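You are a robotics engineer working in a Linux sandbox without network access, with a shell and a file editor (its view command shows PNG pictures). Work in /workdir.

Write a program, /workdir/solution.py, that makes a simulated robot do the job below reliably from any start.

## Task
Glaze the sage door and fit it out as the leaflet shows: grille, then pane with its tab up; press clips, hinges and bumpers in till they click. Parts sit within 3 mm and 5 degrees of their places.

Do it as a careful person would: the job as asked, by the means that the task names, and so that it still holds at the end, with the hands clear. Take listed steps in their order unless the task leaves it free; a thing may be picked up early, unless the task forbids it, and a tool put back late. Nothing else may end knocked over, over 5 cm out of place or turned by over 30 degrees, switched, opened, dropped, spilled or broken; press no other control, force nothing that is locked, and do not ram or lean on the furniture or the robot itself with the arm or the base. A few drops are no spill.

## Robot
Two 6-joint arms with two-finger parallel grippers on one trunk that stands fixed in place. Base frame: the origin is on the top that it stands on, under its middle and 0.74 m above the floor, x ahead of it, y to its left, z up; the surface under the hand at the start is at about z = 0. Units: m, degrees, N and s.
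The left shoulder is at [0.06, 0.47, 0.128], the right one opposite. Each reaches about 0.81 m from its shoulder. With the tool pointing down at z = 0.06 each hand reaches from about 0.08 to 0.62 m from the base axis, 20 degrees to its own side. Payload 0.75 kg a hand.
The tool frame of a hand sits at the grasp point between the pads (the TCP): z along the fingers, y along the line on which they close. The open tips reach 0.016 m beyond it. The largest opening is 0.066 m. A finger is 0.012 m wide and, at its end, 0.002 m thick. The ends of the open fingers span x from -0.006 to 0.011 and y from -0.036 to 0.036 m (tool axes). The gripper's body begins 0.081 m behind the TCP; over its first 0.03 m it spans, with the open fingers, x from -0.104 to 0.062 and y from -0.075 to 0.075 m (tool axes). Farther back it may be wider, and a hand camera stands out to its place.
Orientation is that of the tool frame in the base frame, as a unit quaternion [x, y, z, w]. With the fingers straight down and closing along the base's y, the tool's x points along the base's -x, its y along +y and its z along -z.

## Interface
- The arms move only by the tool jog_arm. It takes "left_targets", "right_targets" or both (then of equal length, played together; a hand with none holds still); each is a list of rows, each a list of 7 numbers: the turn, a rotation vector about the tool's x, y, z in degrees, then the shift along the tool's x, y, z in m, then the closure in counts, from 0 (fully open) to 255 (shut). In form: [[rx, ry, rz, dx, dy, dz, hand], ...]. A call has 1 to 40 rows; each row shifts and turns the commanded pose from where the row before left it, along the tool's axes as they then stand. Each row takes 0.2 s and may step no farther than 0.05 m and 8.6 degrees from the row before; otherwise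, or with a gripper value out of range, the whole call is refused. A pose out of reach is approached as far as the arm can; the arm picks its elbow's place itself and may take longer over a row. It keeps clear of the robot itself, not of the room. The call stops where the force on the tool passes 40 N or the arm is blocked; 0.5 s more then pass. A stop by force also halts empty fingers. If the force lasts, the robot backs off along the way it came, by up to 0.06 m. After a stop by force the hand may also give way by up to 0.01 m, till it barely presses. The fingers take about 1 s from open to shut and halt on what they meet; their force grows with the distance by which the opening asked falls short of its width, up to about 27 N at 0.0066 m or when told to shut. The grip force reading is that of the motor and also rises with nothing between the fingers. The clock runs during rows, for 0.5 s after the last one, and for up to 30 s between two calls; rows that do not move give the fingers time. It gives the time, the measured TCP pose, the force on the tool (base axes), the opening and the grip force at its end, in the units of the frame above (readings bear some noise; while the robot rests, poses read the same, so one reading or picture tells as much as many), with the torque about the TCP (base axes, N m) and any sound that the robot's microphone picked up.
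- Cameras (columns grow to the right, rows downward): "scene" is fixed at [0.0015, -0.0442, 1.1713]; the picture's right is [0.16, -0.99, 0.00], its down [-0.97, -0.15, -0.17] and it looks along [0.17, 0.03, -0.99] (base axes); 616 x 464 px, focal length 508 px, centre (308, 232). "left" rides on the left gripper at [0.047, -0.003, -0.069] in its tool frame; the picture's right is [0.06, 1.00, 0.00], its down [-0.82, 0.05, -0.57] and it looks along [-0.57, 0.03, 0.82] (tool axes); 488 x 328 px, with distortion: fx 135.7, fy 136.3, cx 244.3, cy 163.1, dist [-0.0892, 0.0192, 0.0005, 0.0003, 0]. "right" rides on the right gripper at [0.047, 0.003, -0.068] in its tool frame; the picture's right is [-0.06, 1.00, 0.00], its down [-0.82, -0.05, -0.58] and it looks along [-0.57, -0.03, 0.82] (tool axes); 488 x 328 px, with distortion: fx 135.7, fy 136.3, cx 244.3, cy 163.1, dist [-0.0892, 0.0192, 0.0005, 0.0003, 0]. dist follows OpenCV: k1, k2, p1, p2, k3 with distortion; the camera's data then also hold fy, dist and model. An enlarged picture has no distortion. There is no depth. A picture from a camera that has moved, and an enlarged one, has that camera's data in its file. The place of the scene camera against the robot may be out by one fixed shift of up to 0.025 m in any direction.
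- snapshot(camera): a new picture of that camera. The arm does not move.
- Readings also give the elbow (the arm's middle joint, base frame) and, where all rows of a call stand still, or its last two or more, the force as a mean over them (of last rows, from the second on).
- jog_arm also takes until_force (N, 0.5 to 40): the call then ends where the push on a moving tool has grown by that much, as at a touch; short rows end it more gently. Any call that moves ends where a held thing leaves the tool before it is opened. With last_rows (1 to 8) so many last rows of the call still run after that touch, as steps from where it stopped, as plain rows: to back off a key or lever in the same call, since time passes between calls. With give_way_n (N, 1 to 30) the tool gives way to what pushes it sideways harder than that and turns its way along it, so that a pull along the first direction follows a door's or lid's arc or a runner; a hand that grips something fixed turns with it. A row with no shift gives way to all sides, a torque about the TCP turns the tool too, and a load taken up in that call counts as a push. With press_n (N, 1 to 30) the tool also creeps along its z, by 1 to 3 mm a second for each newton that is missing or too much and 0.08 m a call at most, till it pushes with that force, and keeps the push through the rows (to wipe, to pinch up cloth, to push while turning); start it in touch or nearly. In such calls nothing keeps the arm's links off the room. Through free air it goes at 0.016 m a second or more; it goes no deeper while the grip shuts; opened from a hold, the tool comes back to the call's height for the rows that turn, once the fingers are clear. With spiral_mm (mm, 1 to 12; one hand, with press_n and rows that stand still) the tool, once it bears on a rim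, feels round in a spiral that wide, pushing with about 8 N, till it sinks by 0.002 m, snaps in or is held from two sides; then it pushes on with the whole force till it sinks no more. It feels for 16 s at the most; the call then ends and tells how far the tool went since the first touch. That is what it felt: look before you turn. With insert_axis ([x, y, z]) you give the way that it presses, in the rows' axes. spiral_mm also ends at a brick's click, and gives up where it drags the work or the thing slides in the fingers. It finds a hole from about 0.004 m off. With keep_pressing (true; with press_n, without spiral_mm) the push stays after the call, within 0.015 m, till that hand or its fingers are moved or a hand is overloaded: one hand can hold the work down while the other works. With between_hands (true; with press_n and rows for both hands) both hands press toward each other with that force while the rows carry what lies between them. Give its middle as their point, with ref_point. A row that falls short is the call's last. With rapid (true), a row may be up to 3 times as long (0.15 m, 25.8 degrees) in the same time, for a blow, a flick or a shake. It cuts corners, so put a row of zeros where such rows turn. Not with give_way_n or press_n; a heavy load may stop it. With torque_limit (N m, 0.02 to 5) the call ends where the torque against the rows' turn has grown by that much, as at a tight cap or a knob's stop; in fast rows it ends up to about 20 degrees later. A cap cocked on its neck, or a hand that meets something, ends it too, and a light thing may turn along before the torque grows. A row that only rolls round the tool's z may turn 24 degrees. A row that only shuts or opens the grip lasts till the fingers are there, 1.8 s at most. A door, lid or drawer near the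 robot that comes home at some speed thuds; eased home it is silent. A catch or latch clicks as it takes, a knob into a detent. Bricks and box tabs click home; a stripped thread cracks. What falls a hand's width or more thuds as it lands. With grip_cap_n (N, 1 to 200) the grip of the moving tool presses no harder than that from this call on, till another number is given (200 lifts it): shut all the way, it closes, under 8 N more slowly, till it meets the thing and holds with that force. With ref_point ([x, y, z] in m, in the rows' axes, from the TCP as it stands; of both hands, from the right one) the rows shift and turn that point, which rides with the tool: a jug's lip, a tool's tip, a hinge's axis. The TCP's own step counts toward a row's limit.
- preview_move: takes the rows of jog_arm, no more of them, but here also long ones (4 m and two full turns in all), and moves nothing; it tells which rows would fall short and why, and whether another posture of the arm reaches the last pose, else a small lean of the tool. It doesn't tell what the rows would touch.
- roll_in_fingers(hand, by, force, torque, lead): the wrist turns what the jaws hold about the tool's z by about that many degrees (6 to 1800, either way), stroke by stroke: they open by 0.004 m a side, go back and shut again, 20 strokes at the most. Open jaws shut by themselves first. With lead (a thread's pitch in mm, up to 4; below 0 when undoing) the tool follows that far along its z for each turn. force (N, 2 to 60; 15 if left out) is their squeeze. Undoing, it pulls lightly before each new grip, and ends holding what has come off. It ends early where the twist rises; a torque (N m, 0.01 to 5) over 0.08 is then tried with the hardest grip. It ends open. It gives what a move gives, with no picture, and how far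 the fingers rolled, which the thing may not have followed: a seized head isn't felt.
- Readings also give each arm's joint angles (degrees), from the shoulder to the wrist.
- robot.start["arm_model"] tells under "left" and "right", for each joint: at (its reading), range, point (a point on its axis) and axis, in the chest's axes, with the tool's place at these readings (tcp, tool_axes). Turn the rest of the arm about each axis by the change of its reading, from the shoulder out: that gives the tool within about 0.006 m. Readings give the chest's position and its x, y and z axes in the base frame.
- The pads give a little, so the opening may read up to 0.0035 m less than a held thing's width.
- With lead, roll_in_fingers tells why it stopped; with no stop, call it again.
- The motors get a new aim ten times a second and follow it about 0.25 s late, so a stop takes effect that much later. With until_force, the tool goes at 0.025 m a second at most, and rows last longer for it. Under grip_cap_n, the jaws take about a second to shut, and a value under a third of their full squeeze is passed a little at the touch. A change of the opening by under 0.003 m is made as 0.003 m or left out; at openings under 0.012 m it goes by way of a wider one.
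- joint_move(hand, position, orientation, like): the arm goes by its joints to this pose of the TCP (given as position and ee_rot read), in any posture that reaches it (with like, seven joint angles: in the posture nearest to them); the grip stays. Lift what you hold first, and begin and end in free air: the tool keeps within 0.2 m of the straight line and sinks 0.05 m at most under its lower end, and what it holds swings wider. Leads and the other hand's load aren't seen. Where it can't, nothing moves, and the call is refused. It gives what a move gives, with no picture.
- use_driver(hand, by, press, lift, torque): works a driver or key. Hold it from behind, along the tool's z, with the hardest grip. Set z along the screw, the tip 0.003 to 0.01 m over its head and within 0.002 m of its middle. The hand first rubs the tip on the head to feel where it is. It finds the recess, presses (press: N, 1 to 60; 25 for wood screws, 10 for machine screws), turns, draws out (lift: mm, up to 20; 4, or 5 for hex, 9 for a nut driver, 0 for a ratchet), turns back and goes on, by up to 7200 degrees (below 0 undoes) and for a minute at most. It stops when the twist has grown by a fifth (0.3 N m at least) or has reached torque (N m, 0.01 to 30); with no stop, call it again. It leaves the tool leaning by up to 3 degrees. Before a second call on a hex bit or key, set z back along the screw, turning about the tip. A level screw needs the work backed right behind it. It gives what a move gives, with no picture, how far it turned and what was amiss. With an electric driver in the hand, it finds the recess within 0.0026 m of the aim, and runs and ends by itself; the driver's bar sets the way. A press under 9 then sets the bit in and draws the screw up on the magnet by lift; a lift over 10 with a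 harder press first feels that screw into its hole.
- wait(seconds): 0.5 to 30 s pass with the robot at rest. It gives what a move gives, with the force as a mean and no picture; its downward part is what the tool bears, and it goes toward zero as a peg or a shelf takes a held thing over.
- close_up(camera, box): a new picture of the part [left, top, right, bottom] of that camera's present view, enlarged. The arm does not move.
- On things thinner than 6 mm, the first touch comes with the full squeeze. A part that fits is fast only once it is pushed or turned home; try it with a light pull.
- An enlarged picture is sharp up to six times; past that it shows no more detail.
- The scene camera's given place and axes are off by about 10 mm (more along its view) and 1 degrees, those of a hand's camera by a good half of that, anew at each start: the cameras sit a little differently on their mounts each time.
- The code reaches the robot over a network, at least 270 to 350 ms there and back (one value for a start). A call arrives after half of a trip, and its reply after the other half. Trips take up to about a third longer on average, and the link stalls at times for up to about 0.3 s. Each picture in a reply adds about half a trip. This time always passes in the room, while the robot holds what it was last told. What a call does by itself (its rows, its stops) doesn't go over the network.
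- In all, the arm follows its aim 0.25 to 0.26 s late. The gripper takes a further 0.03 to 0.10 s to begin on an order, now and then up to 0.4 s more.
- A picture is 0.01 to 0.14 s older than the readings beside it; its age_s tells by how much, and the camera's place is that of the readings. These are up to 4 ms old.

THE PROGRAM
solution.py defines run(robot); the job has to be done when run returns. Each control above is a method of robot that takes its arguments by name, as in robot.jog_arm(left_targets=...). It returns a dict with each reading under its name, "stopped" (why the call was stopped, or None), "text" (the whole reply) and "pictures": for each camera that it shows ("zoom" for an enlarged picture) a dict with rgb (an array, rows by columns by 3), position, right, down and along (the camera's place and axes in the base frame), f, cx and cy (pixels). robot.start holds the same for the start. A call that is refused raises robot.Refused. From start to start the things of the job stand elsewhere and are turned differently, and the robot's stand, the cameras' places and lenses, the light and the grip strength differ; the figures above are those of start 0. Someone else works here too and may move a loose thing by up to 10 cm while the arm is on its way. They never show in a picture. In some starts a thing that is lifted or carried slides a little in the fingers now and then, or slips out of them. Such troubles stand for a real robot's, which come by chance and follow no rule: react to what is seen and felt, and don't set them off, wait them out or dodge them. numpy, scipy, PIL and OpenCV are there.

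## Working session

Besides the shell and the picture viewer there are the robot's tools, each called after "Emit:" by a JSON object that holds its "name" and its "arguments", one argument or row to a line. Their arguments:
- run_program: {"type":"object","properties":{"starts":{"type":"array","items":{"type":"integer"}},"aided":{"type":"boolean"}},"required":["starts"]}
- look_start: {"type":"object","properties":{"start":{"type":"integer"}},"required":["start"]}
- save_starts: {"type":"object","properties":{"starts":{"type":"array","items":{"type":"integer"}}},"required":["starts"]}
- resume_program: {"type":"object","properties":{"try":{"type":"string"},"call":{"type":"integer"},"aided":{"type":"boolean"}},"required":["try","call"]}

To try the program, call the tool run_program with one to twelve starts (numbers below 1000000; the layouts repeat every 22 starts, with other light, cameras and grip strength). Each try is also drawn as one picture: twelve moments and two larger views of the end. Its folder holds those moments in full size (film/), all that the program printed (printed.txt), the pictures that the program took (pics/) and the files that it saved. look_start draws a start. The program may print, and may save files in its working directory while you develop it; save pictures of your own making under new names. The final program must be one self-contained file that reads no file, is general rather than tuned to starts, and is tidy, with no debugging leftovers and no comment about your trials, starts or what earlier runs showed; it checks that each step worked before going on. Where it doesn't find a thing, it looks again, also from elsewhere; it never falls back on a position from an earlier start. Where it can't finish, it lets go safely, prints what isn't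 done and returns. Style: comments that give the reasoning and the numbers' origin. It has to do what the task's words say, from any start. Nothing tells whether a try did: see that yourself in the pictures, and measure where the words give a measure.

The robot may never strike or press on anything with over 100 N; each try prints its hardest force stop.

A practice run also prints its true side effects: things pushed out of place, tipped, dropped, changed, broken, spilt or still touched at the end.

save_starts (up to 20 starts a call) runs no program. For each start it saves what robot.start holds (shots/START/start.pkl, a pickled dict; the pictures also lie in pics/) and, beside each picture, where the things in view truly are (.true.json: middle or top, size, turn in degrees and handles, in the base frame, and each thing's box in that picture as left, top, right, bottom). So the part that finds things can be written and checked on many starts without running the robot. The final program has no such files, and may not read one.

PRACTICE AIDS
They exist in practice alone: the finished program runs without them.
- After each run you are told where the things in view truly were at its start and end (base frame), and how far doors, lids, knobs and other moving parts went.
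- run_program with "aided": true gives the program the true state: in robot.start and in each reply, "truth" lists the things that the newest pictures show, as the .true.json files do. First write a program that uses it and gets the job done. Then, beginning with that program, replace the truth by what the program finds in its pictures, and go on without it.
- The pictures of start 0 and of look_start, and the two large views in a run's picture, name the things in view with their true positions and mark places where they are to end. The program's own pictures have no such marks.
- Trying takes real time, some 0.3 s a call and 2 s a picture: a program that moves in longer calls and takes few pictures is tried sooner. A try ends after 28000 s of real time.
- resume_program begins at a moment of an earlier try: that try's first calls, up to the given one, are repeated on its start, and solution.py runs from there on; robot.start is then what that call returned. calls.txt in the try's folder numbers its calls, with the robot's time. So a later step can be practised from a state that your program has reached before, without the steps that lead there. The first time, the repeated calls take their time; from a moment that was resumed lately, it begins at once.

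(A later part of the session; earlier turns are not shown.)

```bash
cd /workdir && cat src/a_geometry.py src/e_arm.py
```

```text
import cv2
import numpy as np

X, Y, Z = np.eye(3)
DOWN = np.diag([-1.0, 1.0, -1.0])      # tool axes with the fingers straight down


class Trouble(Exception):
    """A step did not work; the text says what was seen or felt."""


class OutOfReach(Trouble):
    """A move was not begun, as the arm has no safe way to make it."""


# ---------------------------------------------------------------- geometry
# Poses are 4 x 4 matrices. Lengths are in m; angles are in radians unless named degrees.

def rot(vector):
    return cv2.Rodrigues(np.asarray(vector, float))[0]


def rotvec(R):
    half = np.array([R[2, 1] - R[1, 2], R[0, 2] - R[2, 0], R[1, 0] - R[0, 1]]) / 2
    if np.trace(R) > 2.999:             # OpenCV rounds tiny turns to nothing
        return half
    return cv2.Rodrigues(np.ascontiguousarray(R))[0].ravel()


def pose(R=np.eye(3), p=(0, 0, 0)):
    T = np.eye(4)
    T[:3, :3], T[:3, 3] = R, p
    return T


def shift(*p):
    return pose(p=np.ravel(p))


def up(height):
    return shift(0, 0, height)


def turn(axis, degrees):
    return pose(rot(np.asarray(axis) * np.radians(degrees)))


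def inv(T):
    return pose(T[:3, :3].T, -T[:3, :3].T @ T[:3, 3])


def apply(T, points):
    return np.asarray(points) @ T[:3, :3].T + T[:3, 3]


def stepped(T, x):
    """T shifted by x[:3] and turned by x[3:], both in its own axes."""
    return T @ pose(rot(x[3:]), x[:3])


def step_between(A, B):
    """The x for which stepped(A, x) is B."""
    D = inv(A) @ B
    return np.r_[D[:3, 3], rotvec(D[:3, :3])]


def blend(A, B, share):
    return stepped(A, step_between(A, B) * share)


def norm(v):
    return float(np.linalg.norm(v))


def unit(v):
    return np.asarray(v, float) / max(norm(v), 1e-12)


def cross(a, b):
    return np.array([a[1] * b[2] - a[2] * b[1], a[2] * b[0] - a[0] * b[2], a[0] * b[1] - a[1] * b[0]])


def angle_about(axis, a, b):
    """The turn about axis that takes a toward b."""
    return np.arctan2(axis @ cross(a, b), a @ b - (a @ axis) * (b @ axis))


def degrees_between(a, b):
    return float(np.degrees(np.arccos(np.clip(unit(a) @ unit(b), -1, 1))))


def heading(v):
    return float(np.degrees(np.arctan2(v[1], v[0])))


def wrapped(a):
    return (a + np.pi) % (2 * np.pi) - np.pi


def spread(mm, degrees):
    """Standard deviations of a pose (3 shifts, 3 turns), from mm and degrees."""
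    return np.r_[np.broadcast_to(mm, 3) / 1000.0, np.radians(np.broadcast_to(degrees, 3))]


def quaternion_matrix(q):
    q = unit(q) * (1 if q[3] >= 0 else -1)
    return rot(unit(q[:3]) * 2 * np.arctan2(norm(q[:3]), q[3]))


# ---------------------------------------------------------------- the arms

JOINTS = [0, 1, 3, 4, 5, 6]             # the third of the seven reported joints is a dummy
FRICTION = np.radians([0.12, 0.45, 0.40, 0.17, 0.20, 0.17])     # how far each joint trails its command
STIFFNESS = np.array([50, 300, 260, 12, 42, 12])                 # N m a radian, from pushes on the door
# The robot keeps clear of its own body: preview_move refuses a waist outside these angles
# (above 0 is toward the other arm) and an elbow folded further than this.
WAIST, ELBOW = np.radians([-64, 76.5]), np.radians(149)
OPEN = 0.066
OVER_LOOSE = 0.06                       # nothing that lies about is higher than the pane's tab, 51 mm
# The cameras' stated mounts, averaged over many pictures.
MOUNTS = {"left": pose(rot(np.radians([-28.10, -26.49, 83.61])), (0.04703, -0.00283, -0.06853)),
          "right": pose(rot(np.radians([-26.88, -28.57, 90.19])), (0.04703, 0.00283, -0.06853))}
# One finger's outline as its camera sees it, with y counted from the gripping face.
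FINGER = np.array([(0.0163, 0.0197, -0.0242), (0.0085, 0.0015, 0.0158), (0.0085, 0, 0.0158),
                   (-0.0015, 0, 0.0158), (-0.0156, 0.0040, -0.0242)])
# What makes an arm's readings wrong, with standard deviations: six joint zeros, four joints'
# sag per N m, the shift and the lean of its foot, and the shift and the turn of its camera.
ERRORS = np.r_[np.radians([1, 1, 1, 2.5, 2.5, 2.5]), np.radians([0.1, 0.15, 0.4, 0.4]),
               0.006, 0.006, 0.002, np.radians([0.4, 0.4]), spread(7, 0.6)]


def hand_pose(tip, yaw, tilt=0.0):
    """The tool with its fingertips at tip. At yaw 0 the camera is on the robot's side of the
    fingers; a tilt above 0 lowers the camera and points the fingers away from it."""
    return shift(tip) @ turn(Z, yaw) @ pose(DOWN) @ turn(Y, -tilt) @ shift(-TIP)


def finger_outline(width, side):
    return (FINGER + [0, width / 2, 0]) * [1, side, 1]


class Arm:
    """One arm: its kinematics, the model of its errors, its moves and its camera.

    "Read" poses are those that the robot reports and obeys; all others are true poses."""

    def __init__(self, robot, side, room):
        self.robot, self.side, self.room = robot, side, room
        model, chest = robot.start["arm_model"][side], np.array(robot.start["chest position"])
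        self.zero = np.radians(model["at"])[JOINTS]
        self.limits = np.radians(model["range"])[JOINTS]
        self.limits[0], self.limits[2, 1] = WAIST, ELBOW
        self.axes = np.array([unit(model["axis"][k]) for k in JOINTS])
        self.points = np.array(model["point"])[JOINTS] + chest
        self.home = pose(rot(rotvec(np.array(model["tool_axes"]).T)), model["tcp"] + chest)
        self.shoulder = self.points[1]
        self.errors = np.zeros(len(ERRORS))
        self.offsets = []               # pictures and readings disagree by a fixed millimetre or so
        self.closure = 0
        self.heard = ""
        self.load = np.zeros((0, 3))    # points on what the hand holds, in the tool frame
        self.note(robot.start)
        self.command = self.read        # the pose that the motors have been told, as far as known
        self.doubt = 1.0                # its variance, as a share of one move's scatter

    # Kinematics.

    def chain(self, q):
        """The tool's pose, and each joint's axis and place, at joint angles q."""
        R, p, axes, points = np.eye(3), np.zeros(3), [], []
        for axis, point, angle in zip(self.axes, self.points, q - self.zero):
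            axes.append(R @ axis)
            points.append(R @ point + p)
            R = R @ rot(axis * angle)
            p = points[-1] - R @ point
        return pose(R, p) @ self.home, np.array(axes), np.array(points)

    def joints_for(self, T):
        """Joint angles for a read pose, elbow up and wrist bent down; None if it is too far."""
        a, G = self.axes, T @ inv(self.home)
        upper, fore = self.points[2] - self.shoulder, self.points[4] - self.points[2]
        wrist = apply(G, self.points[4]) - self.shoulder
        cosine = (wrist @ wrist - upper @ upper - fore @ fore) / (2 * norm(upper) * norm(fore))
        if cosine > 0.999:
            return None
        waist = angle_about(a[0], upper + fore, wrist)
        bend = angle_about(a[2], upper, fore)
        elbow = np.sign(bend) * np.arccos(max(cosine, -1)) - bend
        lift = angle_about(a[1], upper + rot(a[2] * elbow) @ fore, rot(-a[0] * waist) @ wrist)
        rest = (rot(a[0] * waist) @ rot(a[1] * lift) @ rot(a[2] * elbow)).T @ G[:3, :3]
        bend = angle_about(a[4], a[3], a[5])
        pitch = np.sign(bend) * np.arccos(np.clip(a[3] @ rest @ a[5], -1, 1)) - bend
        roll = angle_about(a[3], rot(a[4] * pitch) @ a[5], rest @ a[5])
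        spin = angle_about(a[5], a[4], (rot(a[3] * roll) @ rot(a[4] * pitch)).T @ rest @ a[4])
        return wrapped(self.zero + [waist, lift, elbow, roll, pitch, spin])

    def margin(self, q):
        """Degrees left to the nearest joint limit, or to a nearly stretched elbow or straight wrist."""
        if q is None:
            return -99.0
        left = np.degrees(np.minimum(q - self.limits[:, 0], self.limits[:, 1] - q))
        return float(min(left.min(), np.degrees(q[2]) - 14, np.degrees(q[4]) - 12))

    # From readings to the truth and back.

    def deviation(self, q):
        """The motion from the read to the true tool at q, and what each error adds to it, as
        a shift of the origin and a turn."""
        tool, axes, points = self.chain(q)
        # Rough masses (kg) of upper arm, forearm and hand, for the torque that bends each joint.
        loads = [(1, (points[1] + points[2]) / 2, 0.8), (3, (points[2] + points[4]) / 2, 0.75),
                 (4, (points[4] + tool[:3, 3]) / 2, 0.75)]
        torque = np.array([sum(-9.8 * mass * axes[k] @ cross(centre - points[k], Z)
                               for last, centre, mass in loads if last >= k) for k in range(1, 5)])
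        e = self.errors
        foot = shift(self.shoulder + e[10:13]) @ pose(rot([e[13], e[14], 0])) @ shift(-self.shoulder)
        bent, axes, points = self.chain(q + e[:6] + np.r_[0, e[6:10] * torque, 0])
        joints = np.c_[np.cross(points, axes), axes].T
        leans = np.array([np.r_[cross(self.shoulder, axis), axis] for axis in (X, Y)]).T
        return foot @ bent @ inv(tool), np.c_[joints, joints[:, 1:5] * torque, np.eye(6)[:, :3], leans]

    def mount(self):
        stated = MOUNTS[self.side]
        return pose(rot(self.errors[18:]) @ stated[:3, :3], stated[:3, 3] + self.errors[15:18])

    @property
    def pose(self):
        return self.deviation(self.q)[0] @ self.read

    def aim(self, T):
        """The joint readings at which the tool is truly at T; None if it is too far."""
        q = self.joints_for(T)
        for _ in range(2):
            if q is not None:
                q = self.joints_for(inv(self.deviation(q)[0]) @ T)
        return q

    # Moves.

    def note(self, reply):
        def reading(name):
            return np.array(reply[f"{self.side}_{name}"], float)
        self.read = pose(quaternion_matrix(reading("ee_rot")), reading("position"))
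        self.q = np.radians(reading("joint angles"))[JOINTS]
        self.width = float(reading("width"))
        self.force = reading("mean force" if f"{self.side}_mean force" in reply else "ft_force")

    def here(self):
        """The joint angles worked out from the read pose, which is finer than their own readings."""
        q = self.joints_for(self.read)
        return self.q if q is None or abs(q - self.q).max() > 0.05 else q

    def jog(self, poses, **options):
        """Commands these read poses, one a row. Returns why it stopped, or None."""
        rows = []
        for a, b in zip([self.command] + poses, poses):
            x = step_between(a, b)
            rows.append([*np.degrees(x[3:]).round(5).tolist(), *x[:3].round(7).tolist(), self.closure])
        for first in range(0, len(rows), 40):
            reply = self.robot.jog_arm(**{f"{self.side}_targets": rows[first:first + 40]}, **options)
            self.note(reply)
            self.heard += reply.get("heard", "")
            if reply["stopped"]:        # a stop puts the command back on the tool
                self.command, self.doubt = self.read, 9.0
                return reply["stopped"]
        self.command = poses[-1]
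        return None

    def follow(self, path, touching=False, **options):
        """Goes through the joint angles in path.

        Each joint is led by its friction while it moves, and then relaxed so that it doesn't
        creep on. Unless the tool may be touching something, what it misses by corrects the
        estimate of the command."""
        steps = np.diff([self.here()] + path, axis=0)
        led = [self.chain(q + FRICTION * np.clip(step / (0.1 * FRICTION), -1, 1))[0] for q, step in zip(path, steps)]
        goal = self.chain(path[-1])[0]
        stopped = self.jog(led + [led[-1], goal], **options)
        if not stopped and not touching:
            self.doubt += max(0, norm(step_between(goal, self.read) / spread(1, 0.5)) ** 2 - 5)
            gain = self.doubt / (self.doubt + 1)
            self.command, self.doubt = blend(goal, self.read, gain), gain + 0.08
        return stopped

    def line_to(self, T, step=0.02, degrees=5.0, start=None):
        """Joint angles along the straight way to T."""
        first, start = (self.here(), self.pose) if start is None else (self.aim(start), start)
        x = step_between(start, T)
        count = int(max(norm(x[:3]) / step, np.degrees(norm(x[3:])) / degrees)) + 1
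        path = [self.aim(blend(start, T, (k + 1) / count)) for k in range(count)]
        if min(map(self.margin, path)) < -2 or abs(np.diff([first] + path, axis=0)).max() > 1:
            raise OutOfReach(f"the {self.side} arm can't reach along that line")
        return path

    def move(self, T, step=0.02, degrees=5.0, **options):
        return self.follow(self.line_to(T, step, degrees), **options)

    def swing_path(self, start, goal, step=0.03):
        """Joint angles along the straight way in joint space, starting and ending gently."""
        share = np.linspace(0, 1, 25)
        tools = [self.chain(start + (goal - start) * s)[0] for s in share]
        steps = [step_between(a, b) for a, b in zip(tools, tools[1:])]
        rows = np.r_[0, np.cumsum([max(norm(x[:3]) / step, np.degrees(norm(x[3:])) / 7) + 1e-6 for x in steps])]
        speeds = np.ones(int(rows[-1]) + 2)
        speeds[[0, -1]] = 0.5
        marks = np.cumsum(speeds) / speeds.sum() * rows[-1]
        return [start + (goal - start) * s for s in np.interp(marks, rows, share)]

    def shape(self):
        return np.vstack([finger_shape(self.width)[::5], BODY, self.load])

    def clear_at(self, q):
        """Whether hand and load pass over everything loose, and with the forearm well by all else."""
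        tool, _, points = self.chain(q)
        hand = apply(self.deviation(q)[0] @ tool, self.shape())
        forearm = np.vstack([np.linspace(points[2], points[4], 6), points[5]])
        return hand[:, 2].min() > OVER_LOOSE and self.room.gap(hand) > 0.015 and self.room.gap(forearm) > 0.045

    def raised(self, T, height):
        """T lifted till hand and load are this high, and drawn in where the arm is too short for that."""
        rise = height - apply(T, self.shape())[:, 2].min()
        if rise <= 0:
            return T
        inward = unit((self.shoulder - T[:3, 3]) * [1, 1, 0])
        for back in np.arange(0, 0.2, 0.01):
            above = shift(rise * Z + back * inward) @ T
            if self.margin(self.aim(above)) > -1:
                return above
        raise OutOfReach(f"the {self.side} arm can't rise there")

    def backed(self, T, distance):
        """T drawn back along the fingers, by less where the arm is too short or too folded for that."""
        for share in (1, 0.8, 0.6, 0.4):
            back = T @ shift(0, 0, -distance * share)
            if self.margin(self.aim(back)) > 0:
                break
        return back

    def travel(self, T, step=0.03):
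        """Goes to T through free air: up, round by the joints and down, no higher than need be."""
        start = self.pose
        hub = self.aim(hand_pose(self.shoulder * [1, 1, 0] + unit([1, -self.shoulder[1], 0]) * 0.3 + 0.2 * Z, 0))
        for height, via in ((0.075, []), (0.11, []), (0.15, []), (0.2, []), (0.15, [hub])):
            up, over = self.raised(start, height), self.raised(T, height)
            rise = [] if up is start else self.line_to(up, 0.02)
            corners = [rise[-1] if rise else self.here(), *via, self.aim(over)]
            swing = [q for a, b in zip(corners, corners[1:]) for q in self.swing_path(a, b, step)]
            if all(self.clear_at(q) for q in swing[:-1]):
                break
        else:
            raise OutOfReach(f"no free way for the {self.side} arm")
        self.doubt += 3 * bool(len(self.load))          # a load sags by up to 5 mm, depending on the posture
        if self.follow(rise + swing + ([] if over is T else self.line_to(T, 0.015, start=over))):
            raise Trouble(f"the {self.side} arm met something on its way")

    def settle(self, T, within=0.0006, point=TIP, tries=6):
        """Corrects the pose till this point of the tool is near enough its goal. Every move
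        scatters by about 0.6 mm, so it may take a few."""
        for _ in range(tries):
            miss = apply(T, point) - apply(self.pose, point)
            if norm(miss * [1, 1, 0.6]) < within and np.degrees(norm(step_between(self.pose, T)[3:])) < 0.7:
                return True
            self.move(T, 0.01)
        return False

    def grip(self, width, now=True, **options):
        """Sets the opening, at once or with the next move."""
        self.closure = int(np.clip(round(255 * (1 - width / OPEN)), 0, 255))
        if now:
            self.jog([self.command], **options)

    def push(self, forces, heard):
        """Pushes straight down with the fingertips, with one force after another till this sound
        is heard, and lets off again.

        A command straight below the tips would push sideways too, as the arm is far softer that
        way. So each joint is wound up by just the torque that it has to give."""
        q = self.here()
        tool, axes, points = self.chain(q)
        per_newton = -np.cross(axes, apply(tool, TIP) - points)[:, 2] / STIFFNESS
        self.heard, wound, short = "", 0.0, -4.0

        def wind(to):
            return [self.chain(q + newtons * per_newton)[0] for newtons in np.linspace(wound, to, 6)[1:]]
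        for force in forces:
            ramp = wind(force + short)
            if self.jog(ramp + [ramp[-1]] * 3):
                return heard in self.heard
            wound = force + short
            short = float(np.clip(wound - self.force[2], -8, 6))
            say('  push', force, self.robot.n, self.force, apply(self.pose, TIP) * 1e3, self.heard)   #dev
            if heard in self.heard:
                break
        self.jog(wind(0))
        return heard in self.heard

    def feel_round(self):
        """Lets the robot feel for an opening in a spiral, and takes its push off afterwards: a
        stop on force puts the command back on the tool."""
        self.jog([self.command] * 3, press_n=8, spiral_mm=4, insert_axis=(-self.pose[2, :3]).tolist())
        self.jog([up(-0.002 * k) @ self.command for k in (1, 2, 3, 4)], until_force=1.5)

    # The camera.

    def look(self, at=None, half=0.05, box=(94, 0, 394, 200)):
        """A picture that spans half to either side of the point at, or else this box of pixels."""
        if at is not None:
            q = apply(inv(self.pose @ self.mount()), at)
            flat = q[:2] / max(q[2], 0.01)
            r2 = min(flat @ flat, 3.0)
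            # The lens as stated: 135.7 px, barrel distortion, 488 x 328 px; 6 times is the sharp limit.
            centre = flat * (1 - 0.0892 * r2 + 0.0192 * r2 * r2) * 135.7 + (244.3, 163.1)
            size = np.clip(135.7 * half / max(q[2], 0.01), 27.5, 150) * np.array([488 / 328, 1])
            centre = np.clip(centre, size, (488, 328) - size)
            box = [*(centre - size), *(centre + size)]
        picture = self.robot.close_up(camera=self.side, box=[round(b) for b in box])["pictures"]["zoom"]
        axes = np.array([picture["right"], picture["down"], picture["along"]]).T
        read = pose(rot(rotvec(axes)), picture["position"]) @ inv(MOUNTS[self.side])
        self.offsets.append(read[:3, 3] - self.read[:3, 3])
        self.read = shift(-np.median(self.offsets, axis=0)) @ read
        view = View(picture, self.pose @ self.mount())
        view.arm, view.q, view.read, view.width = self, self.q, self.read, self.width
        self.hide_fingers(view)
        return view

    def hide_fingers(self, view):
        """Masks each finger from its tip to the picture's corner."""
        view.hidden[:] = 0
        tool = view.camera @ inv(self.mount())
        for side in (-1, 1):
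            uv = view.pixels(finger_outline(view.width, side), tool)
            ends = [uv[k] + 9 * (uv[k] - uv[near]) for k, near in ((4, 3), (0, 1))]
            corner = np.vstack([uv, ends[0], ends[0] + ends[1] - uv[2], ends[1]]).round().astype(np.int32)
            cv2.fillPoly(view.hidden, [corner], 1)
            cv2.polylines(view.hidden, [corner], True, 1, 7)
```

```bash
cd /workdir && cat src/h_parts.py src/i_stock.py src/d_room.py
```

```text
# ---------------------------------------------------------------- the parts and how to hold them

HEAD = np.array([0, 0, 0.0045])         # the middle of a clip's or a bumper's head


class Grip:
    """A way to hold a part. The fingers close along its y on this width and lean about that
    axis; their tips reach past a point. They open to leave some play on either side."""

    def __init__(self, point, lean, past, width, play, yaw=0, cost=0.0):
        self.pose = hand_pose(point, yaw, lean) @ shift(0, 0, past)
        self.width, self.opening, self.cost = width, width + 2 * play, cost
        self.fingers = finger_shape(self.opening)


def round_grips(head, stem):
    """Grips on a head 9 mm high, in every lean, with the fingertips (10 mm wide) kept off
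    its far face; and, for a head that is hemmed in, on the stem."""
    grips = []
    for lean in range(-175, 181, 5):
        along, across = np.cos(np.radians(lean)), abs(np.sin(np.radians(lean)))
        back = max(0, 0.0025 * abs(along) + 0.005 * across - 0.0037)
        grips.append(Grip(HEAD + np.sign(along) * back * Z, lean, 0.0025, head, 0.006))
        if abs(lean) >= 90 and lean % 15 == 0:
            fingers = apply(hand_pose((0, 0, 0), 0, lean) @ shift(0, 0, 0.002), finger_shape(0))
            back = fingers[abs(fingers[:, 0]) < head / 2 + 0.001, 2].max() + 0.001
            grips.append(Grip((0, 0, -back), lean, 0.002, stem, 0.005, cost=4))
    return grips


class Kind:
    """A kind of part.

    shape: what is fitted in pictures; body: what takes up room. rests: the pitch and roll at
    which it comes to lie; relays: the pitches at which it may be put down on its way. symmetry:
    the turn about z after which it looks the same. tint: its colour test, and core the radius
    of a disc that this fills however it lies. level: the usual height of its middle. entry: how
    far it goes into its seat. good: the merit of a fit that proves it is there."""

    def __init__(self, name, shape, grips, rests, relays, level, entry, good,
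                 symmetry=360, tint=None, core=0.0, lean=7, body=None):
        self.name, self.shape, self.body, self.grips = name, shape, body or shape, grips
        self.rests, self.relays, self.level, self.entry, self.good = rests, relays, level, entry, good
        self.symmetry, self.tint, self.core, self.lean = symmetry, tint, core, lean
        self.round = all(solid[2] for solid in shape.solids)
        self.middle = (shape.points.min(0) + shape.points.max(0)) / 2
        self.radius = float(np.linalg.norm(shape.points - self.middle, axis=1).max())
        self.boxes = [np.c_[centre - half, centre + half] for centre, half, *_ in self.body.solids]

    def attitudes(self, pitch, roll=0):
        yaws = range(0, self.symmetry, 10) if not self.round else range(0, 360, 20) if pitch % 180 else [0]
        return [turn(Z, yaw) @ turn(Y, pitch) @ turn(X, roll) for yaw in yaws]

    def at_rest(self, T, like=None):
        """A round part's pitch shows poorly in pictures, so one near a rest is taken to be in it.
        Its spin is free: its y is made level, or near that of another pose."""
        if not self.round:
            return T
        pitch = degrees_between(T[:3, 2], Z)
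        rest = min((rest[0] for rest in self.rests), key=lambda rest: abs(rest - pitch))
        pitch = rest if abs(rest - pitch) < 5.5 else pitch
        R = turn(Z, heading(T[:3, 2]) if pitch % 180 else 0) @ turn(Y, pitch)
        if like is not None:
            R = R @ pose(rot(Z * angle_about(R[:3, 2], R[:3, 1], like[:3, 1])))
        return shift(apply(T, HEAD)) @ R @ shift(-HEAD)

    def lowest(self, T):
        return float(apply(T, self.body.points)[:, 2].min())


# The grille is held by its middle bar, the pane by its tab, a hinge by its arm right over the cup.
grille = Kind("grille", GRILLE, [Grip((0, 0, -0.004), lean, 0.004, 0.014, 0.010) for lean in range(-35, 36, 5)],
              rests=[(0, 0)], relays=[], level=0.025, entry=0.013, good=0.6, symmetry=180, lean=(2, 2, 5))
pane = Kind("pane", TAB, [Grip((0, 0, 0.013), lean, 0.005, 0.0016, 0.010) for lean in range(-35, 36, 5)],
            rests=[(0, 0)], relays=[], level=0.038, entry=0.005, good=0.6, symmetry=180, lean=(2, 2, 7),
            tint=blueness, core=0.017, body=PANE)
clip = Kind("clip", CLIP, round_grips(0.024, 0.0052), rests=[(0, 0), (41, 0), (93, 0), (155, 0), (180, 0)],
            relays=[0, 90], level=0.013, entry=0.0085, good=0.55, symmetry=15, tint=whiteness, core=0.008)
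bumper = Kind("bumper", BUMPER, round_grips(0.013, 0.0044), rests=[(92, 0), (180, 0), (0, 0)],
              relays=[90], level=0.013, entry=0.007, good=0.45, symmetry=15, tint=blackness, core=0.005)
hinge = Kind("hinge", HINGE, [Grip((0.003, 0, 0.014), lean, 0.004, 0.0162, 0.008, yaw, yaw / 180)
                              for lean in range(-50, 51, 5) for yaw in (0, 180)],
             rests=[(18, 0), (4, 0), (18, 18), (18, -18)], relays=[21], level=0.018, entry=0.0107, good=0.5)
GLAZING, FITTINGS = [grille, pane], [clip, hinge, bumper]


class Part:
    """A part, where it was last seen."""

    def __init__(self, kind, T):
        self.kind, self.T = kind, T
        self.seat = None
        self.failed = []                # tool poses in which the fingers did not get it

    @property
    def middle(self):
        return apply(self.T, self.kind.middle)


class Seat:
    """A part's place in the door's frame."""

    def __init__(self, kind, x=0.0, y=0.0, z=0.0, yaw=0):
        self.kind, self.T = kind, shift(x, y, z) @ turn(Z, yaw)
        self.part = None


def seats():
    """In the leaflet's order. The hinges' arms point away from the window."""
    return ([Seat(grille, z=-0.005, yaw=90), Seat(pane, z=-0.001, yaw=90)]
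            + [Seat(kind, *hole) for kind, holes in zip(FITTINGS, (CLIP_HOLES, CUP_HOLES, BUMPER_HOLES)) for hole in holes])


# ---------------------------------------------------------------- taking stock

# Spots to look at from high up. Each look takes in a square of 0.25 m; together, all the arms reach.
STATIONS = [np.array([x, y, 0.01]) for x in (0.10, 0.28, 0.46) for y in np.arange(-0.6, 0.7, 0.18)]


def fused(a, b):
    """The pose that best suits two fits from different postures, which agree to about 1 mm."""
    weights = [np.linalg.inv(4 * np.linalg.inv(fit.information + np.diag(1 / spread(20, 30) ** 2))
                             + np.diag(spread(0.7, 1) ** 2)) for fit in (a, b)]
    return stepped(a.T, np.linalg.solve(sum(weights), weights[1] @ step_between(a.T, b.T)))


class Stock(Cell):
    """The cell with what is known of the parts in it."""

    def __init__(self, robot):
        super().__init__(robot)
        self.seats, self.parts = seats(), []

    def record(self, part, T):
        part.T = T
        if part not in self.parts:
            self.parts.append(part)
        self.room.put(part, T, part.kind.boxes)

    def forget(self, part):
        if part in self.parts:
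            self.parts.remove(part)
            del self.room.boxes[part]

    def missing(self, kind):
        return sum(seat.kind is kind for seat in self.seats) - sum(part.kind is kind for part in self.parts)

    def over_door(self, spot, half=DOOR_HALF):
        return bool((abs(apply(inv(self.door), spot)[:2]) < half).all())

    def arm_for(self, spot):
        """The nearer arm, with some preference for one that is out already."""
        return min(self.arms, key=lambda arm: norm(spot - arm.shoulder) - 0.06 * (not self.parked(arm)))

    def view_of(self, arm, kind, T, half=None):
        """A close picture of a part at about pose T, with the door masked where it may hide it."""
        middle = apply(T, kind.middle)
        view = arm.look(middle, half or max(0.025, 1.1 * kind.radius))
        if kind in FITTINGS and middle[2] < DOOR_TOP - DOOR_THICK:
            hide_frame(view, self.door)
        return view

    def hide_parts(self, view, but):
        for part in self.parts:
            if part is not but and part.kind is not grille and self.over_door(part.middle):
                if apply(inv(view.camera) @ part.T, part.kind.shape.points)[:, 2].min() > 0.005:
                    view.hidden |= part.kind.shape.mask(view, part.T, 2)

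    def examine(self, part):
        """Looks closely from two sides, and records the part if it is there, or else forgets it."""
        kind, T = part.kind, part.T
        arm = self.arm_for(part.middle)
        views, fits = [], []
        for distance, swing, tilt in ((0.09, 0, 0), (0.06, 80, 15)):
            at = apply(T, kind.middle)
            self.look_from(arm, at, distance + 0.4 * kind.radius, heading(at - arm.shoulder) + swing, tilt)
            views.append(self.view_of(arm, kind, T, max(0.035, 1.2 * kind.radius)))
            fits.append(identify(views[-1], kind, at, 0.015 if len(views) == 1 else 0.008))
            say('  examine', kind.name, arm.robot.n, fits[-1].merit, P6(fits[-1].T)); keep(views[-1], kind.name + '_ex', T=fits[-1].T)   #dev
            if fits[-1].merit < 0.6 * kind.good and len(views) == 1:
                return self.forget(part)
            T = fits[-1].T
        # Each look's answer is put to the other look.
        pairs = [(fit, improve([view], kind, fit.T, 3, 5, 2)) for fit, view in zip(fits, views[::-1])]
        a, b = max(pairs, key=lambda pair: pair[0].merit + pair[1].merit)
        T = fused(a, b)
        say('  examined', kind.name, [(round(p.merit, 2), round(q.merit, 2)) for p, q in pairs], P6(T))   #dev
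        if (a.merit + b.merit) / 2 < kind.good or not self.plausible(kind, apply(T, kind.middle), part):
            return self.forget(part)
        self.record(part, T)
        return True

    def plausible(self, kind, spot, but=None):
        """Whether a part that isn't yet known could be at this spot."""
        rivals = [part for part in self.parts if part is not but and (part.kind in FITTINGS) == (kind in FITTINGS)]
        return (self.room.gap(spot, only=["pole", "arms' feet", "leaflet"]) > 0.002
                and self.room.gap(spot, only=rivals) > 0.003)

    def scan(self, at, kinds, swing=0, tilt=-5, distance=0.27):
        """Fits to all that looks like these kinds round a spot, on the table or on the door."""
        arm = self.arm_for(at)
        try:
            self.look_from(arm, at, distance, heading(at - arm.shoulder) + swing, tilt)
        except OutOfReach:
            return []
        views, found = [arm.look(at, 0.125 + 0.03 * (kinds[0] in GLAZING))], []
        keep(views[0], 'scan', at=at)   #dev
        for kind in kinds:
            for raised in (False, True)[:1 + self.over_door(at, np.add(DOOR_HALF, 0.12))]:
                def wanted(spot):
                    return self.plausible(kind, spot) and (self.over_door(spot) if raised else self.room.gap(spot, only=["door"]) > 0.002)
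                centre = np.r_[at[:2], kind.level + raised * (0.03 if kind in GLAZING else 0.044)]
                found += [(kind, fit) for fit in sightings(views[0], kind, centre, 0.14, wanted)]
        say('scan', arm.robot.n, at, [(k.name, round(f.merit, 2), *(f.T[:3, 3] * 1e3).round().astype(int).tolist()) for k, f in found if f.merit > .3])   #dev
        return found

    def follow_up(self, leads, least):
        """Examines the leads that have this share of a good merit, hinges first as they have
        bits that look like the smaller parts. Returns the others."""
        for kind, fit in sorted(leads, key=lambda lead: -lead[1].merit - 0.2 * (lead[0] is hinge)):
            if fit.merit >= least * kind.good and self.missing(kind) and self.plausible(kind, apply(fit.T, kind.middle)):
                self.examine(Part(kind, fit.T))
        return [(kind, fit) for kind, fit in leads if fit.merit < least * kind.good]

    def find(self, kinds, near):
        """Searches outward from a spot till all parts of these kinds are known."""
        stations = sorted([near] + [at for at in STATIONS if self.room.gap(at, only=["arms' feet"]) > -0.03],
                          key=lambda at: norm(at - near))
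        walls = [(apply(self.door, (x, y, -0.03)), heading((x, y, 0))) for x in (-0.05, 0.05) for y in (-0.08, 0.08)]
        for reach, swing in ((0.48, 0), (0.48, 110), (2, -70), (2, 180)):
            leads = []
            looks = [(at, swing) for at in stations if norm(at - near) < reach]
            looks += [(at, yaw - heading(at - self.arm_for(at).shoulder), 15, 0.12) for at, yaw in walls if not self.seats[0].part]
            for at, *how in looks:
                wanted = [kind for kind in kinds if self.missing(kind)]
                if not wanted:
                    return
                leads += self.follow_up(self.scan(at, wanted, *how), 1.0)
            self.follow_up(leads, 0.65)
        for kind in kinds:
            if self.missing(kind):
                raise Trouble(f"a {kind.name} is nowhere to be seen")


# ---------------------------------------------------------------- keeping clear

TIP = np.array([0.0035, 0.0, 0.0158])   # the middle of the fingertips in the tool frame
# The hand's shape, measured in pictures of one hand by the other's camera.
# Cuts through a finger: z, then the range of x, then the range of y from the gripping face.
FINGER_CUTS = np.array([(0.0158, -0.0015, 0.0085, 0.0, 0.002), (-0.0242, -0.0156, 0.0163, 0.004, 0.020),
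                        (-0.0550, -0.0270, 0.0300, 0.006, 0.029), (-0.0810, -0.0200, 0.0220, 0.008, 0.030)])
# Lines across the body: x, z and half their length along y. Rail, camera, and the block opposite.
BODY = np.array([(x, y, z) for x, z, half in
                 ((-36, -81, 75), (30, -81, 75), (-36, -105, 75), (30, -105, 75), (54, -72, 8), (62, -86, 8),
                  (-60, -100, 23), (-90, -87, 23), (-103, -93, 23), (-111, -118, 23), (-72, -138, 23))
                 for y in np.linspace(-half, half, 2 + half // 12)]) / 1000


def finger_shape(width):
    """Points on the outside of both fingers, in the tool frame, closest together near the tips."""
    behind = TIP[2] - np.r_[0:30:2.5, 30:60:5, 60, 75, 90] / 1000
    cuts = np.array([np.interp(-behind, -FINGER_CUTS[:, 0], column) for column in FINGER_CUTS.T]).T
    return np.array([(x, side * (width / 2 + y), z) for z, x0, x1, *ys in cuts
                     for x in (x0, (x0 + x1) / 2, x1) for y in ys for side in (-1, 1)])


class Room:
    """What stands about, as boxes under names: a pose and three half sizes each."""

    def __init__(self):
        self.boxes = {}
        self.put("table", np.eye(4), [((-2, 2), (-2, 2), (-1, 0))])
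        self.put("pole", np.eye(4), [((-0.07, 0.03), (-0.035, 0.035), (0, 1)), ((-0.05, 0.05), (-0.05, 0.05), (0, 0.03))])
        self.put("arms' feet", np.eye(4), [((-0.145, 0.165), (y - 0.105, y + 0.105), (0, 0.09)) for y in (-0.47, 0.47)])

    def put(self, name, T, boxes):
        """Each box is three ranges along the axes of pose T."""
        self.boxes[name] = [(inv(T @ shift(np.mean(ranges, 1))), np.ptp(ranges, axis=1) / 2) for ranges in boxes]

    def gap(self, points, skip=(), only=None):
        """The least distance from the points to any box; below 0 inside one."""
        points = np.atleast_2d(points)
        middle = (points.min(0) + points.max(0)) / 2
        names = self.boxes if only is None else only
        boxes = [box for name in names if name not in skip for box in self.boxes.get(name, [])]
        if not boxes:
            return np.inf
        into, half = (np.array(column) for column in zip(*boxes))
        near = np.linalg.norm(np.maximum(abs(into[:, :3, :3] @ middle + into[:, :3, 3]) - half, 0), axis=1)
        near = near < near.min() + norm(np.ptp(points, axis=0)) + 1e-6
        out = abs(points @ into[near, :3, :3].transpose(0, 2, 1) + into[near, None, :3, 3]) - half[near, None]
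        return float((np.sqrt((np.maximum(out, 0) ** 2).sum(2)) + np.minimum(out.max(2), 0)).min())
```

```bash
cd /workdir && cat src/j_plan.py src/k_hands.py src/l_job.py
```

```text
# ---------------------------------------------------------------- planning
# A part that lies the wrong way up, or out of reach of the arm that serves its seat, is put down
# on the door on its way and taken afresh. Costs rise by about 1 for each thing that makes a hold
# somewhat less sure.

RELAY_COST = 4.0
OVER_CLUTTER = 0.036                    # the pegs and blocks of the fittings' board are 28 mm high
STILE_SPOTS = [(-0.097, y, 0.0) for y in (-0.095, 0.075)]
PANE_SPOTS = [(x, y, -0.001) for x in (-0.035, 0.035) for y in (-0.076, 0.076)]


class Hold:
    """An arm with a grip on a part at pose T."""

    def __init__(self, cost, arm, grip, T):
        self.cost, self.arm, self.grip, self.T = cost, arm, grip, T


def leg(here, there):
    """The cost of the best pair of holds with the same arm and grip, and that pair."""
    pairs = [(here[key].cost + there[key].cost, here[key], there[key]) for key in here if key in there]
    return min(pairs, key=lambda pair: pair[0], default=(np.inf, None, None))


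class Planner:
    """Chooses how to take a part on its next leg."""

    def __init__(self, cell, part):
        self.cell, self.part, self.kind = cell, part, part.kind

    def room_cost(self, hand, grip, floor):
        """What the nearness of other things adds to a hold's cost."""
        body, fingers = apply(hand, BODY), apply(hand, grip.fingers)
        low = fingers[:, 2].min()
        if body[:, 2].min() < OVER_CLUTTER or (self.kind.round and low < floor + 0.0002):
            return np.inf
        fingers[:, 2] = np.maximum(fingers[:, 2], low + 0.003)      # what it lies on is not in the way
        body, fingers = (1000 * self.cell.room.gap(points, [self.part]) for points in (body, fingers))
        return np.inf if body < 5 or fingers < 0.5 else max(0, 14 - body) / 5 + max(0, 3 - fingers)

    def reach_cost(self, arm, hand):
        """What the nearness of a joint's limit adds, there, on the approach and overhead."""
        q = arm.joints_for(hand)
        if arm.margin(q) < 0:
            return np.inf
        to_read = inv(arm.deviation(q)[0])
        margin = min(arm.margin(arm.joints_for(to_read @ T))
                     for T in (hand, hand @ shift(0, 0, -0.04), shift(0, 0, 0.03) @ hand))
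        return np.inf if margin < 2 else max(0, 12 - margin) / 5

    def holds(self, T, failed=(), only=None):
        """The best hold on the part at pose T for each arm and grip, or for these only."""
        T = self.kind.at_rest(T)
        floor, found = self.kind.lowest(T), {}
        spun = np.array([T @ turn(Z, spin) for spin in range(0, 360, self.kind.symmetry)])
        for grip in self.kind.grips:
            arms = [arm for arm in self.cell.arms if only is None or (arm, grip) in only]
            hands = spun @ grip.pose
            tilts = np.degrees(np.arccos(np.clip(-hands[:, 2, 2], -1, 1)))
            rolls = np.degrees(np.arcsin(np.clip(abs(hands[:, 2, 1]), 0, 1)))
            for k in np.flatnonzero((tilts < 72) & (rolls < 32)):
                cost = grip.cost + (tilts[k] / 40) ** 2 + (rolls[k] / 12) ** 2
                cost += sum(6 * likeness_of_holds(hands[k], other) for other in failed)
                room = None
                for arm in arms:
                    best = found[arm, grip].cost if (arm, grip) in found else np.inf
                    total = cost + self.reach_cost(arm, hands[k]) if cost < best else np.inf
                    if total < best:
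                        room = self.room_cost(hands[k], grip, floor) if room is None else room
                        if total + room < best:
                            found[arm, grip] = Hold(total + room, arm, grip, spun[k])
        return found

    def relays(self, spots):
        """Poses in which the part can lie at these spots of the door. On the narrow stile it lies
        crosswise, so that it can only roll along it."""
        poses = []
        for spot in spots:
            for pitch in self.kind.relays:
                for yaw in [0] if pitch == 0 else (0, 180) if spot in STILE_SPOTS else range(0, 360, 45):
                    T = turn(Z, yaw) @ turn(Y, pitch) @ shift(-self.kind.middle)
                    poses.append(self.cell.door @ shift(spot) @ shift(0, 0, -self.kind.lowest(T)) @ T)
        others = [part for part in self.cell.parts if part is not self.part and part.kind in FITTINGS]
        return [T for T in poses if self.cell.room.gap(apply(T, self.kind.body.points), only=others) > 0.012]

    def aside(self):
        """The holds that take the part onto the stile."""
        start = self.holds(self.part.T, self.part.failed)
        legs = [leg(start, self.holds(T, only=start)) for T in self.relays(STILE_SPOTS)]
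        return min(legs, key=lambda item: item[0], default=leg({}, {}))

    def toward(self, T):
        """The first leg of the best way to the seat at T, and whether it ends there."""
        start, goal = self.holds(self.part.T, self.part.failed), self.holds(T)
        best = (*leg(start, goal), True)
        if best[0] > RELAY_COST + 1:
            relays = [self.holds(R) for R in self.relays(PANE_SPOTS + STILE_SPOTS * self.kind.round)]
            direct = [leg(relay, goal)[0] for relay in relays]
            for relay, rest in zip(relays, direct):
                rest = min(rest, *[leg(relay, other)[0] + RELAY_COST + more for other, more in zip(relays, direct)])
                cost, *pair = leg(start, relay)
                best = min(best, (cost + RELAY_COST + rest, *pair, False), key=lambda item: item[0])
        return best


def likeness_of_holds(A, B):
    """1 for two tool poses whose fingers come down in the same places, falling to 0."""
    return np.exp(-(np.degrees(np.arccos(min(1, abs(A[:3, 1] @ B[:3, 1])))) / 35) ** 2 - (degrees_between(A[:3, 2], B[:3, 2]) / 50) ** 2)


# ---------------------------------------------------------------- handling a part

def likeliest(misses):
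    """Where to try next for a hole that is expected at the origin, give or take 0.9 mm, and
    takes a stem from about 0.7 mm off, after these misses. Moves scatter by 0.5 mm."""
    grid = np.mgrid[-20:21, -20:21].transpose(1, 2, 0) * 0.0002
    chance = np.exp(-0.5 * (grid ** 2).sum(2) / 0.0009 ** 2)
    for miss in misses:
        chance *= 1 - 0.95 * np.exp(-(np.linalg.norm(grid - miss, axis=2) / 0.0007) ** 4)
    chance = cv2.GaussianBlur(chance, (0, 0), 3)
    return np.r_[grid[np.unravel_index(chance.argmax(), chance.shape)], 0]


class Carry:
    """One leg of a part's way: an arm picks it up, and puts it down or into its seat."""

    def __init__(self, cell, part, hold):
        self.cell, self.part, self.kind = cell, part, part.kind
        self.arm, self.grip, self.T = hold.arm, hold.grip, hold.T
        self.held = None                # the part's pose in the tool frame

    def approach(self):
        """Brings the open fingers round the part, looking at it on the way."""
        arm, kind, grip = self.cell.use(self.arm), self.kind, self.grip
        arm.grip(grip.opening, now=False)
        arm.travel(arm.backed(self.T @ grip.pose, 0.07))
        for mm, degrees, back in ((4, 4, 0.03), (1.5, 2, 0.012)):
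            view = self.cell.view_of(arm, kind, self.T)
            fit = improve([view], kind, self.T, mm, degrees)
            say('  approach', arm.robot.n, fit.merit, D6(self.T, fit.T)); keep(view, kind.name + '_ap', T=fit.T)   #dev
            if fit.merit < 0.75 * kind.good:
                raise Trouble(f"the {kind.name} isn't where it was")
            self.T = kind.at_rest(fit.T, like=self.T)
            arm.move(arm.backed(self.T @ grip.pose, back), 0.012)
        hand = self.T @ grip.pose
        for _ in range(2):
            arm.move(hand, 0.004, touching=True)
            miss = norm(apply(hand, TIP) - apply(arm.pose, TIP))
            say('  round it', arm.robot.n, D6(hand, arm.pose), arm.force)   #dev
            if miss < 0.0015:
                return
        if miss > 0.003:
            self.part.failed.append(hand)
            raise Trouble(f"something keeps the fingers from the {kind.name}")

    def pick(self):
        arm, kind, grip = self.arm, self.kind, self.grip
        self.approach()
        arm.grip(0)
        say('  gripped', arm.robot.n, arm.width * 1e3, D6(self.T @ grip.pose, arm.pose))   #dev
        if not -0.004 < arm.width - grip.width < 0.002:
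            self.part.failed.append(self.T @ grip.pose)
            raise Trouble(f"the fingers closed to {1000 * arm.width:.0f} mm on the {kind.name}")
        # The fingers centre the part and square it to themselves.
        x = step_between(self.T, arm.pose @ inv(grip.pose))
        self.held = inv(stepped(np.eye(4), x * [1, 0, 1, 0, 1, 0]) @ grip.pose)
        arm.load = apply(self.held, kind.body.points[::5])
        self.cell.room.boxes[self.part] = []
        start = arm.pose
        if kind in FITTINGS and self.cell.room.gap(apply(up(0.012) @ start, arm.load), only=["door"]) < 0:
            start = shift(unit(start[:3, 2] * [-1, -1, 0]) * 0.02 + 0.002 * Z) @ start      # out from under the door
            arm.move(start, 0.005, touching=True)
        if arm.move(up(0.03) @ start, 0.008, touching=True):
            raise Trouble(f"the {kind.name} didn't come up")
        self.look_at_hold()

    def look_at_hold(self):
        """Finds how the part sits in the fingers. It can slide and turn only between their faces.
        Small turns of a round part show poorly, so it counts as unturned unless that fits badly."""
        arm, kind = self.arm, self.kind
        T = arm.pose @ self.held
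        view = arm.look(apply(T, kind.middle), max(0.02, 0.9 * kind.radius))
        fit = improve([view], kind, T, (2, 0.3, 2), (0.5, 8, 0.5))
        say('  in hand', arm.robot.n, fit.merit, fit.share, D6(T, fit.T), 'w', arm.width * 1e3)   #dev
        if kind.round and np.degrees(abs(step_between(T, fit.T)[4])) < 5:
            fit = refine([view], kind, T, (2, 0.3, 2), 0.01)
            say('    unturned', fit.merit, fit.share, D6(T, fit.T))   #dev
        keep(view, kind.name + '_ih', T=fit.T)   #dev
        if fit.share < 0.4:
            raise Trouble(f"the {kind.name} isn't in the fingers as it was")
        self.held = inv(arm.pose) @ fit.T
        arm.load = apply(self.held, kind.body.points[::5])

    def release(self):
        """Opens the fingers and draws them back."""
        arm = self.arm
        if self.held is not None:
            self.cell.record(self.part, arm.pose @ self.held)
        arm.grip(self.grip.opening)
        self.held, arm.load = None, arm.load[:0]
        arm.move(arm.backed(arm.pose, 0.04), 0.008, touching=True)
        arm.doubt += 3

    def put_down(self, T):
        arm = self.arm
        arm.travel(up(0.02) @ T @ inv(self.held))
        self.look_at_hold()
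        arm.move(up(0.006) @ T @ inv(self.held), 0.008)
        arm.move(up(-0.001) @ T @ inv(self.held), 0.002, touching=True)
        say('  put', arm.robot.n, D6(T, arm.pose @ self.held))   #dev
        self.release()

    def locate(self, T):
        """The seat at T as this arm sees it from here, for the door has some play in its jig."""
        arm, cell = self.arm, self.cell
        views = [arm.look(box=(64, 0, 424, 242))] + [arm.look(T[:3, 3], 0.8 * self.kind.radius) for _ in range(self.kind in FITTINGS)]
        for view in views:
            cell.hide_parts(view, self.part)
            view.hidden |= self.kind.shape.mask(view, arm.pose @ self.held, 3)
        fit = fit_edges(views, door_face, cell.door, spread((1.5, 1.5, 0.7), (0.2, 0.2, 0.4)), (4, 3, 2, 1.5, 1))
        seen = fit.T @ inv(cell.door) @ T
        say('  door', arm.robot.n, fit.share, fit.count, (seen[:3, 3] - T[:3, 3]) * 1e3)   #dev
        if self.kind in FITTINGS:       # its own holes, enlarged, count for more than the rest
            near = DOOR_FACE[np.linalg.norm(DOOR_FACE[:, :3] - apply(inv(cell.door), T[:3, 3]), axis=1) < 0.6 * self.kind.radius - 0.002 * self.kind.round]
            hole = fit_edges(views[1:], lambda eye: near, fit.T, spread((1, 1, 0.01), 0.001), (8, 5, 3, 2, 1.5))
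            if hole.share > 0.6 and hole.count > 7:
                seen = hole.T @ inv(cell.door) @ T
            say('  hole', hole.share, hole.count, (seen[:3, 3] - T[:3, 3]) * 1e3); keep(views[1], 'door', T=hole.T)   #dev
        return seen if fit.share > 0.5 else T

    def height(self, T):
        return float((self.arm.pose @ self.held)[2, 3] - T[2, 3])

    def line_up(self, T):
        """Brings the part over the mouth of its seat. Returns the seat as seen from near there."""
        arm, kind = self.arm, self.kind
        hand = up(kind.entry + 0.02) @ T @ inv(self.held)
        # First a little aside, so that the part doesn't hide its hole from the camera.
        aside = shift(unit(hand[:3, 0] * [-1, -1, 0]) * (kind in FITTINGS) * min(0.025, 2 * kind.radius)) @ hand
        arm.travel(aside if arm.margin(arm.aim(aside)) > 0 else hand)
        self.look_at_hold()
        T = self.locate(T)
        arm.move(up(kind.entry + 0.008) @ T @ inv(self.held), 0.008)
        arm.move(up(kind.entry + 0.004) @ T @ inv(self.held), 0.004)
        say('  lined up', arm.robot.n, D6(T, arm.pose @ self.held))   #dev
        return T

    def peck(self, T):
        """Lowers a fitting lightly into its hole. If it lands on the rim, it is lifted and tried a
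        little aside: dragging it would turn it in the fingers."""
        arm, entry, misses = self.arm, self.kind.entry, []
        for _ in range(8):
            hand = shift(likeliest(misses)) @ T @ inv(self.held)
            over = up(entry + 0.0025) @ hand
            lift = arm.line_to(up(0.003) @ arm.pose, 0.002) if misses else []
            if arm.follow(lift + [arm.aim(over)] * 2 + arm.line_to(up(entry - 0.0045) @ hand, 0.002, start=over), touching=True):
                return False
            end = apply(arm.pose @ self.held, -entry * Z)
            say('  peck', arm.robot.n, (end - T[:3, 3]) * 1e3, D6(T, arm.pose @ self.held)[3:], arm.force)   #dev
            if end[2] < T[2, 3] - 0.0022:
                arm.move(up(-0.001) @ arm.pose @ self.held @ up(-self.height(T)) @ inv(self.held), 0.002, touching=True)
                return True
            misses.append((end - T[:3, 3])[:2])
        return False

    def lay_in(self, T):
        """Lowers the grille or the pane into the rebate, and feels round if an edge lands on the rim."""
        self.arm.move(up(-0.005) @ T @ inv(self.held), 0.003, touching=True)
        say('  laid', self.arm.robot.n, D6(T, self.arm.pose @ self.held))   #dev
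        if self.height(T) > 0.0015:
            self.arm.feel_round()
            say('  felt', self.arm.robot.n, D6(T, self.arm.pose @ self.held))   #dev
        return self.height(T) < 0.0015

    def insert(self, T):
        for _ in range(3):
            seen = self.line_up(T)
            if self.peck(seen) if self.kind in FITTINGS else self.lay_in(seen):
                say('  in', self.arm.robot.n, D6(seen, self.arm.pose @ self.held))   #dev
                return self.release()
            self.arm.move(up(0.02) @ self.arm.pose, 0.005, touching=True)
        raise Trouble(f"the {self.kind.name} doesn't go into its place")


# ---------------------------------------------------------------- the job

class Job(Stock):

    def press_home(self, part):
        """Presses a fitting with the shut fingertips, as upright as they can be there, till it clicks."""
        kind = part.kind
        top = apply(part.T, (0.001, 0, kind.body.points[:, 2].max()))
        fingers, options = finger_shape(0)[60:], []
        for arm in self.arms:
            for yaw in range(0, 360, 15):
                for tilt in range(-30, 31, 5):
                    hand = hand_pose(top, yaw, tilt)
                    margin = arm.margin(arm.joints_for(up(0.03) @ hand))
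                    if margin > 5 and self.room.gap(apply(hand, np.vstack([fingers, BODY])), [part]) > 0.008:
                        slant = tilt * (1.3 - 0.3 * abs(np.cos(np.radians(yaw - heading(top - arm.shoulder)))))
                        options.append((abs(slant) + max(0, 20 - margin) + 6 * self.parked(arm)
                                        + np.degrees(norm(step_between(arm.pose, hand)[3:])) / 60, arm, hand))
        _, arm, hand = min(options, key=lambda option: option[0])
        self.use(arm).grip(0, now=False)
        arm.travel(up(0.03) @ hand)
        view = self.view_of(arm, kind, part.T)
        fit = improve([view], kind, part.T, 2, 2)
        say('  before press', arm.side, arm.robot.n, degrees_between(hand[:3, 2], -Z), fit.merit, D6(part.T, fit.T)); keep(view, kind.name + '_bp', T=fit.T)   #dev
        arm.move(up(0.006) @ hand, 0.008)
        arm.move(up(-0.0015) @ hand, 0.002, touching=True)
        clicked = arm.push((24, 30, 35), "snap")
        arm.move(up(0.03) @ hand, 0.008, touching=True)
        return clicked
```

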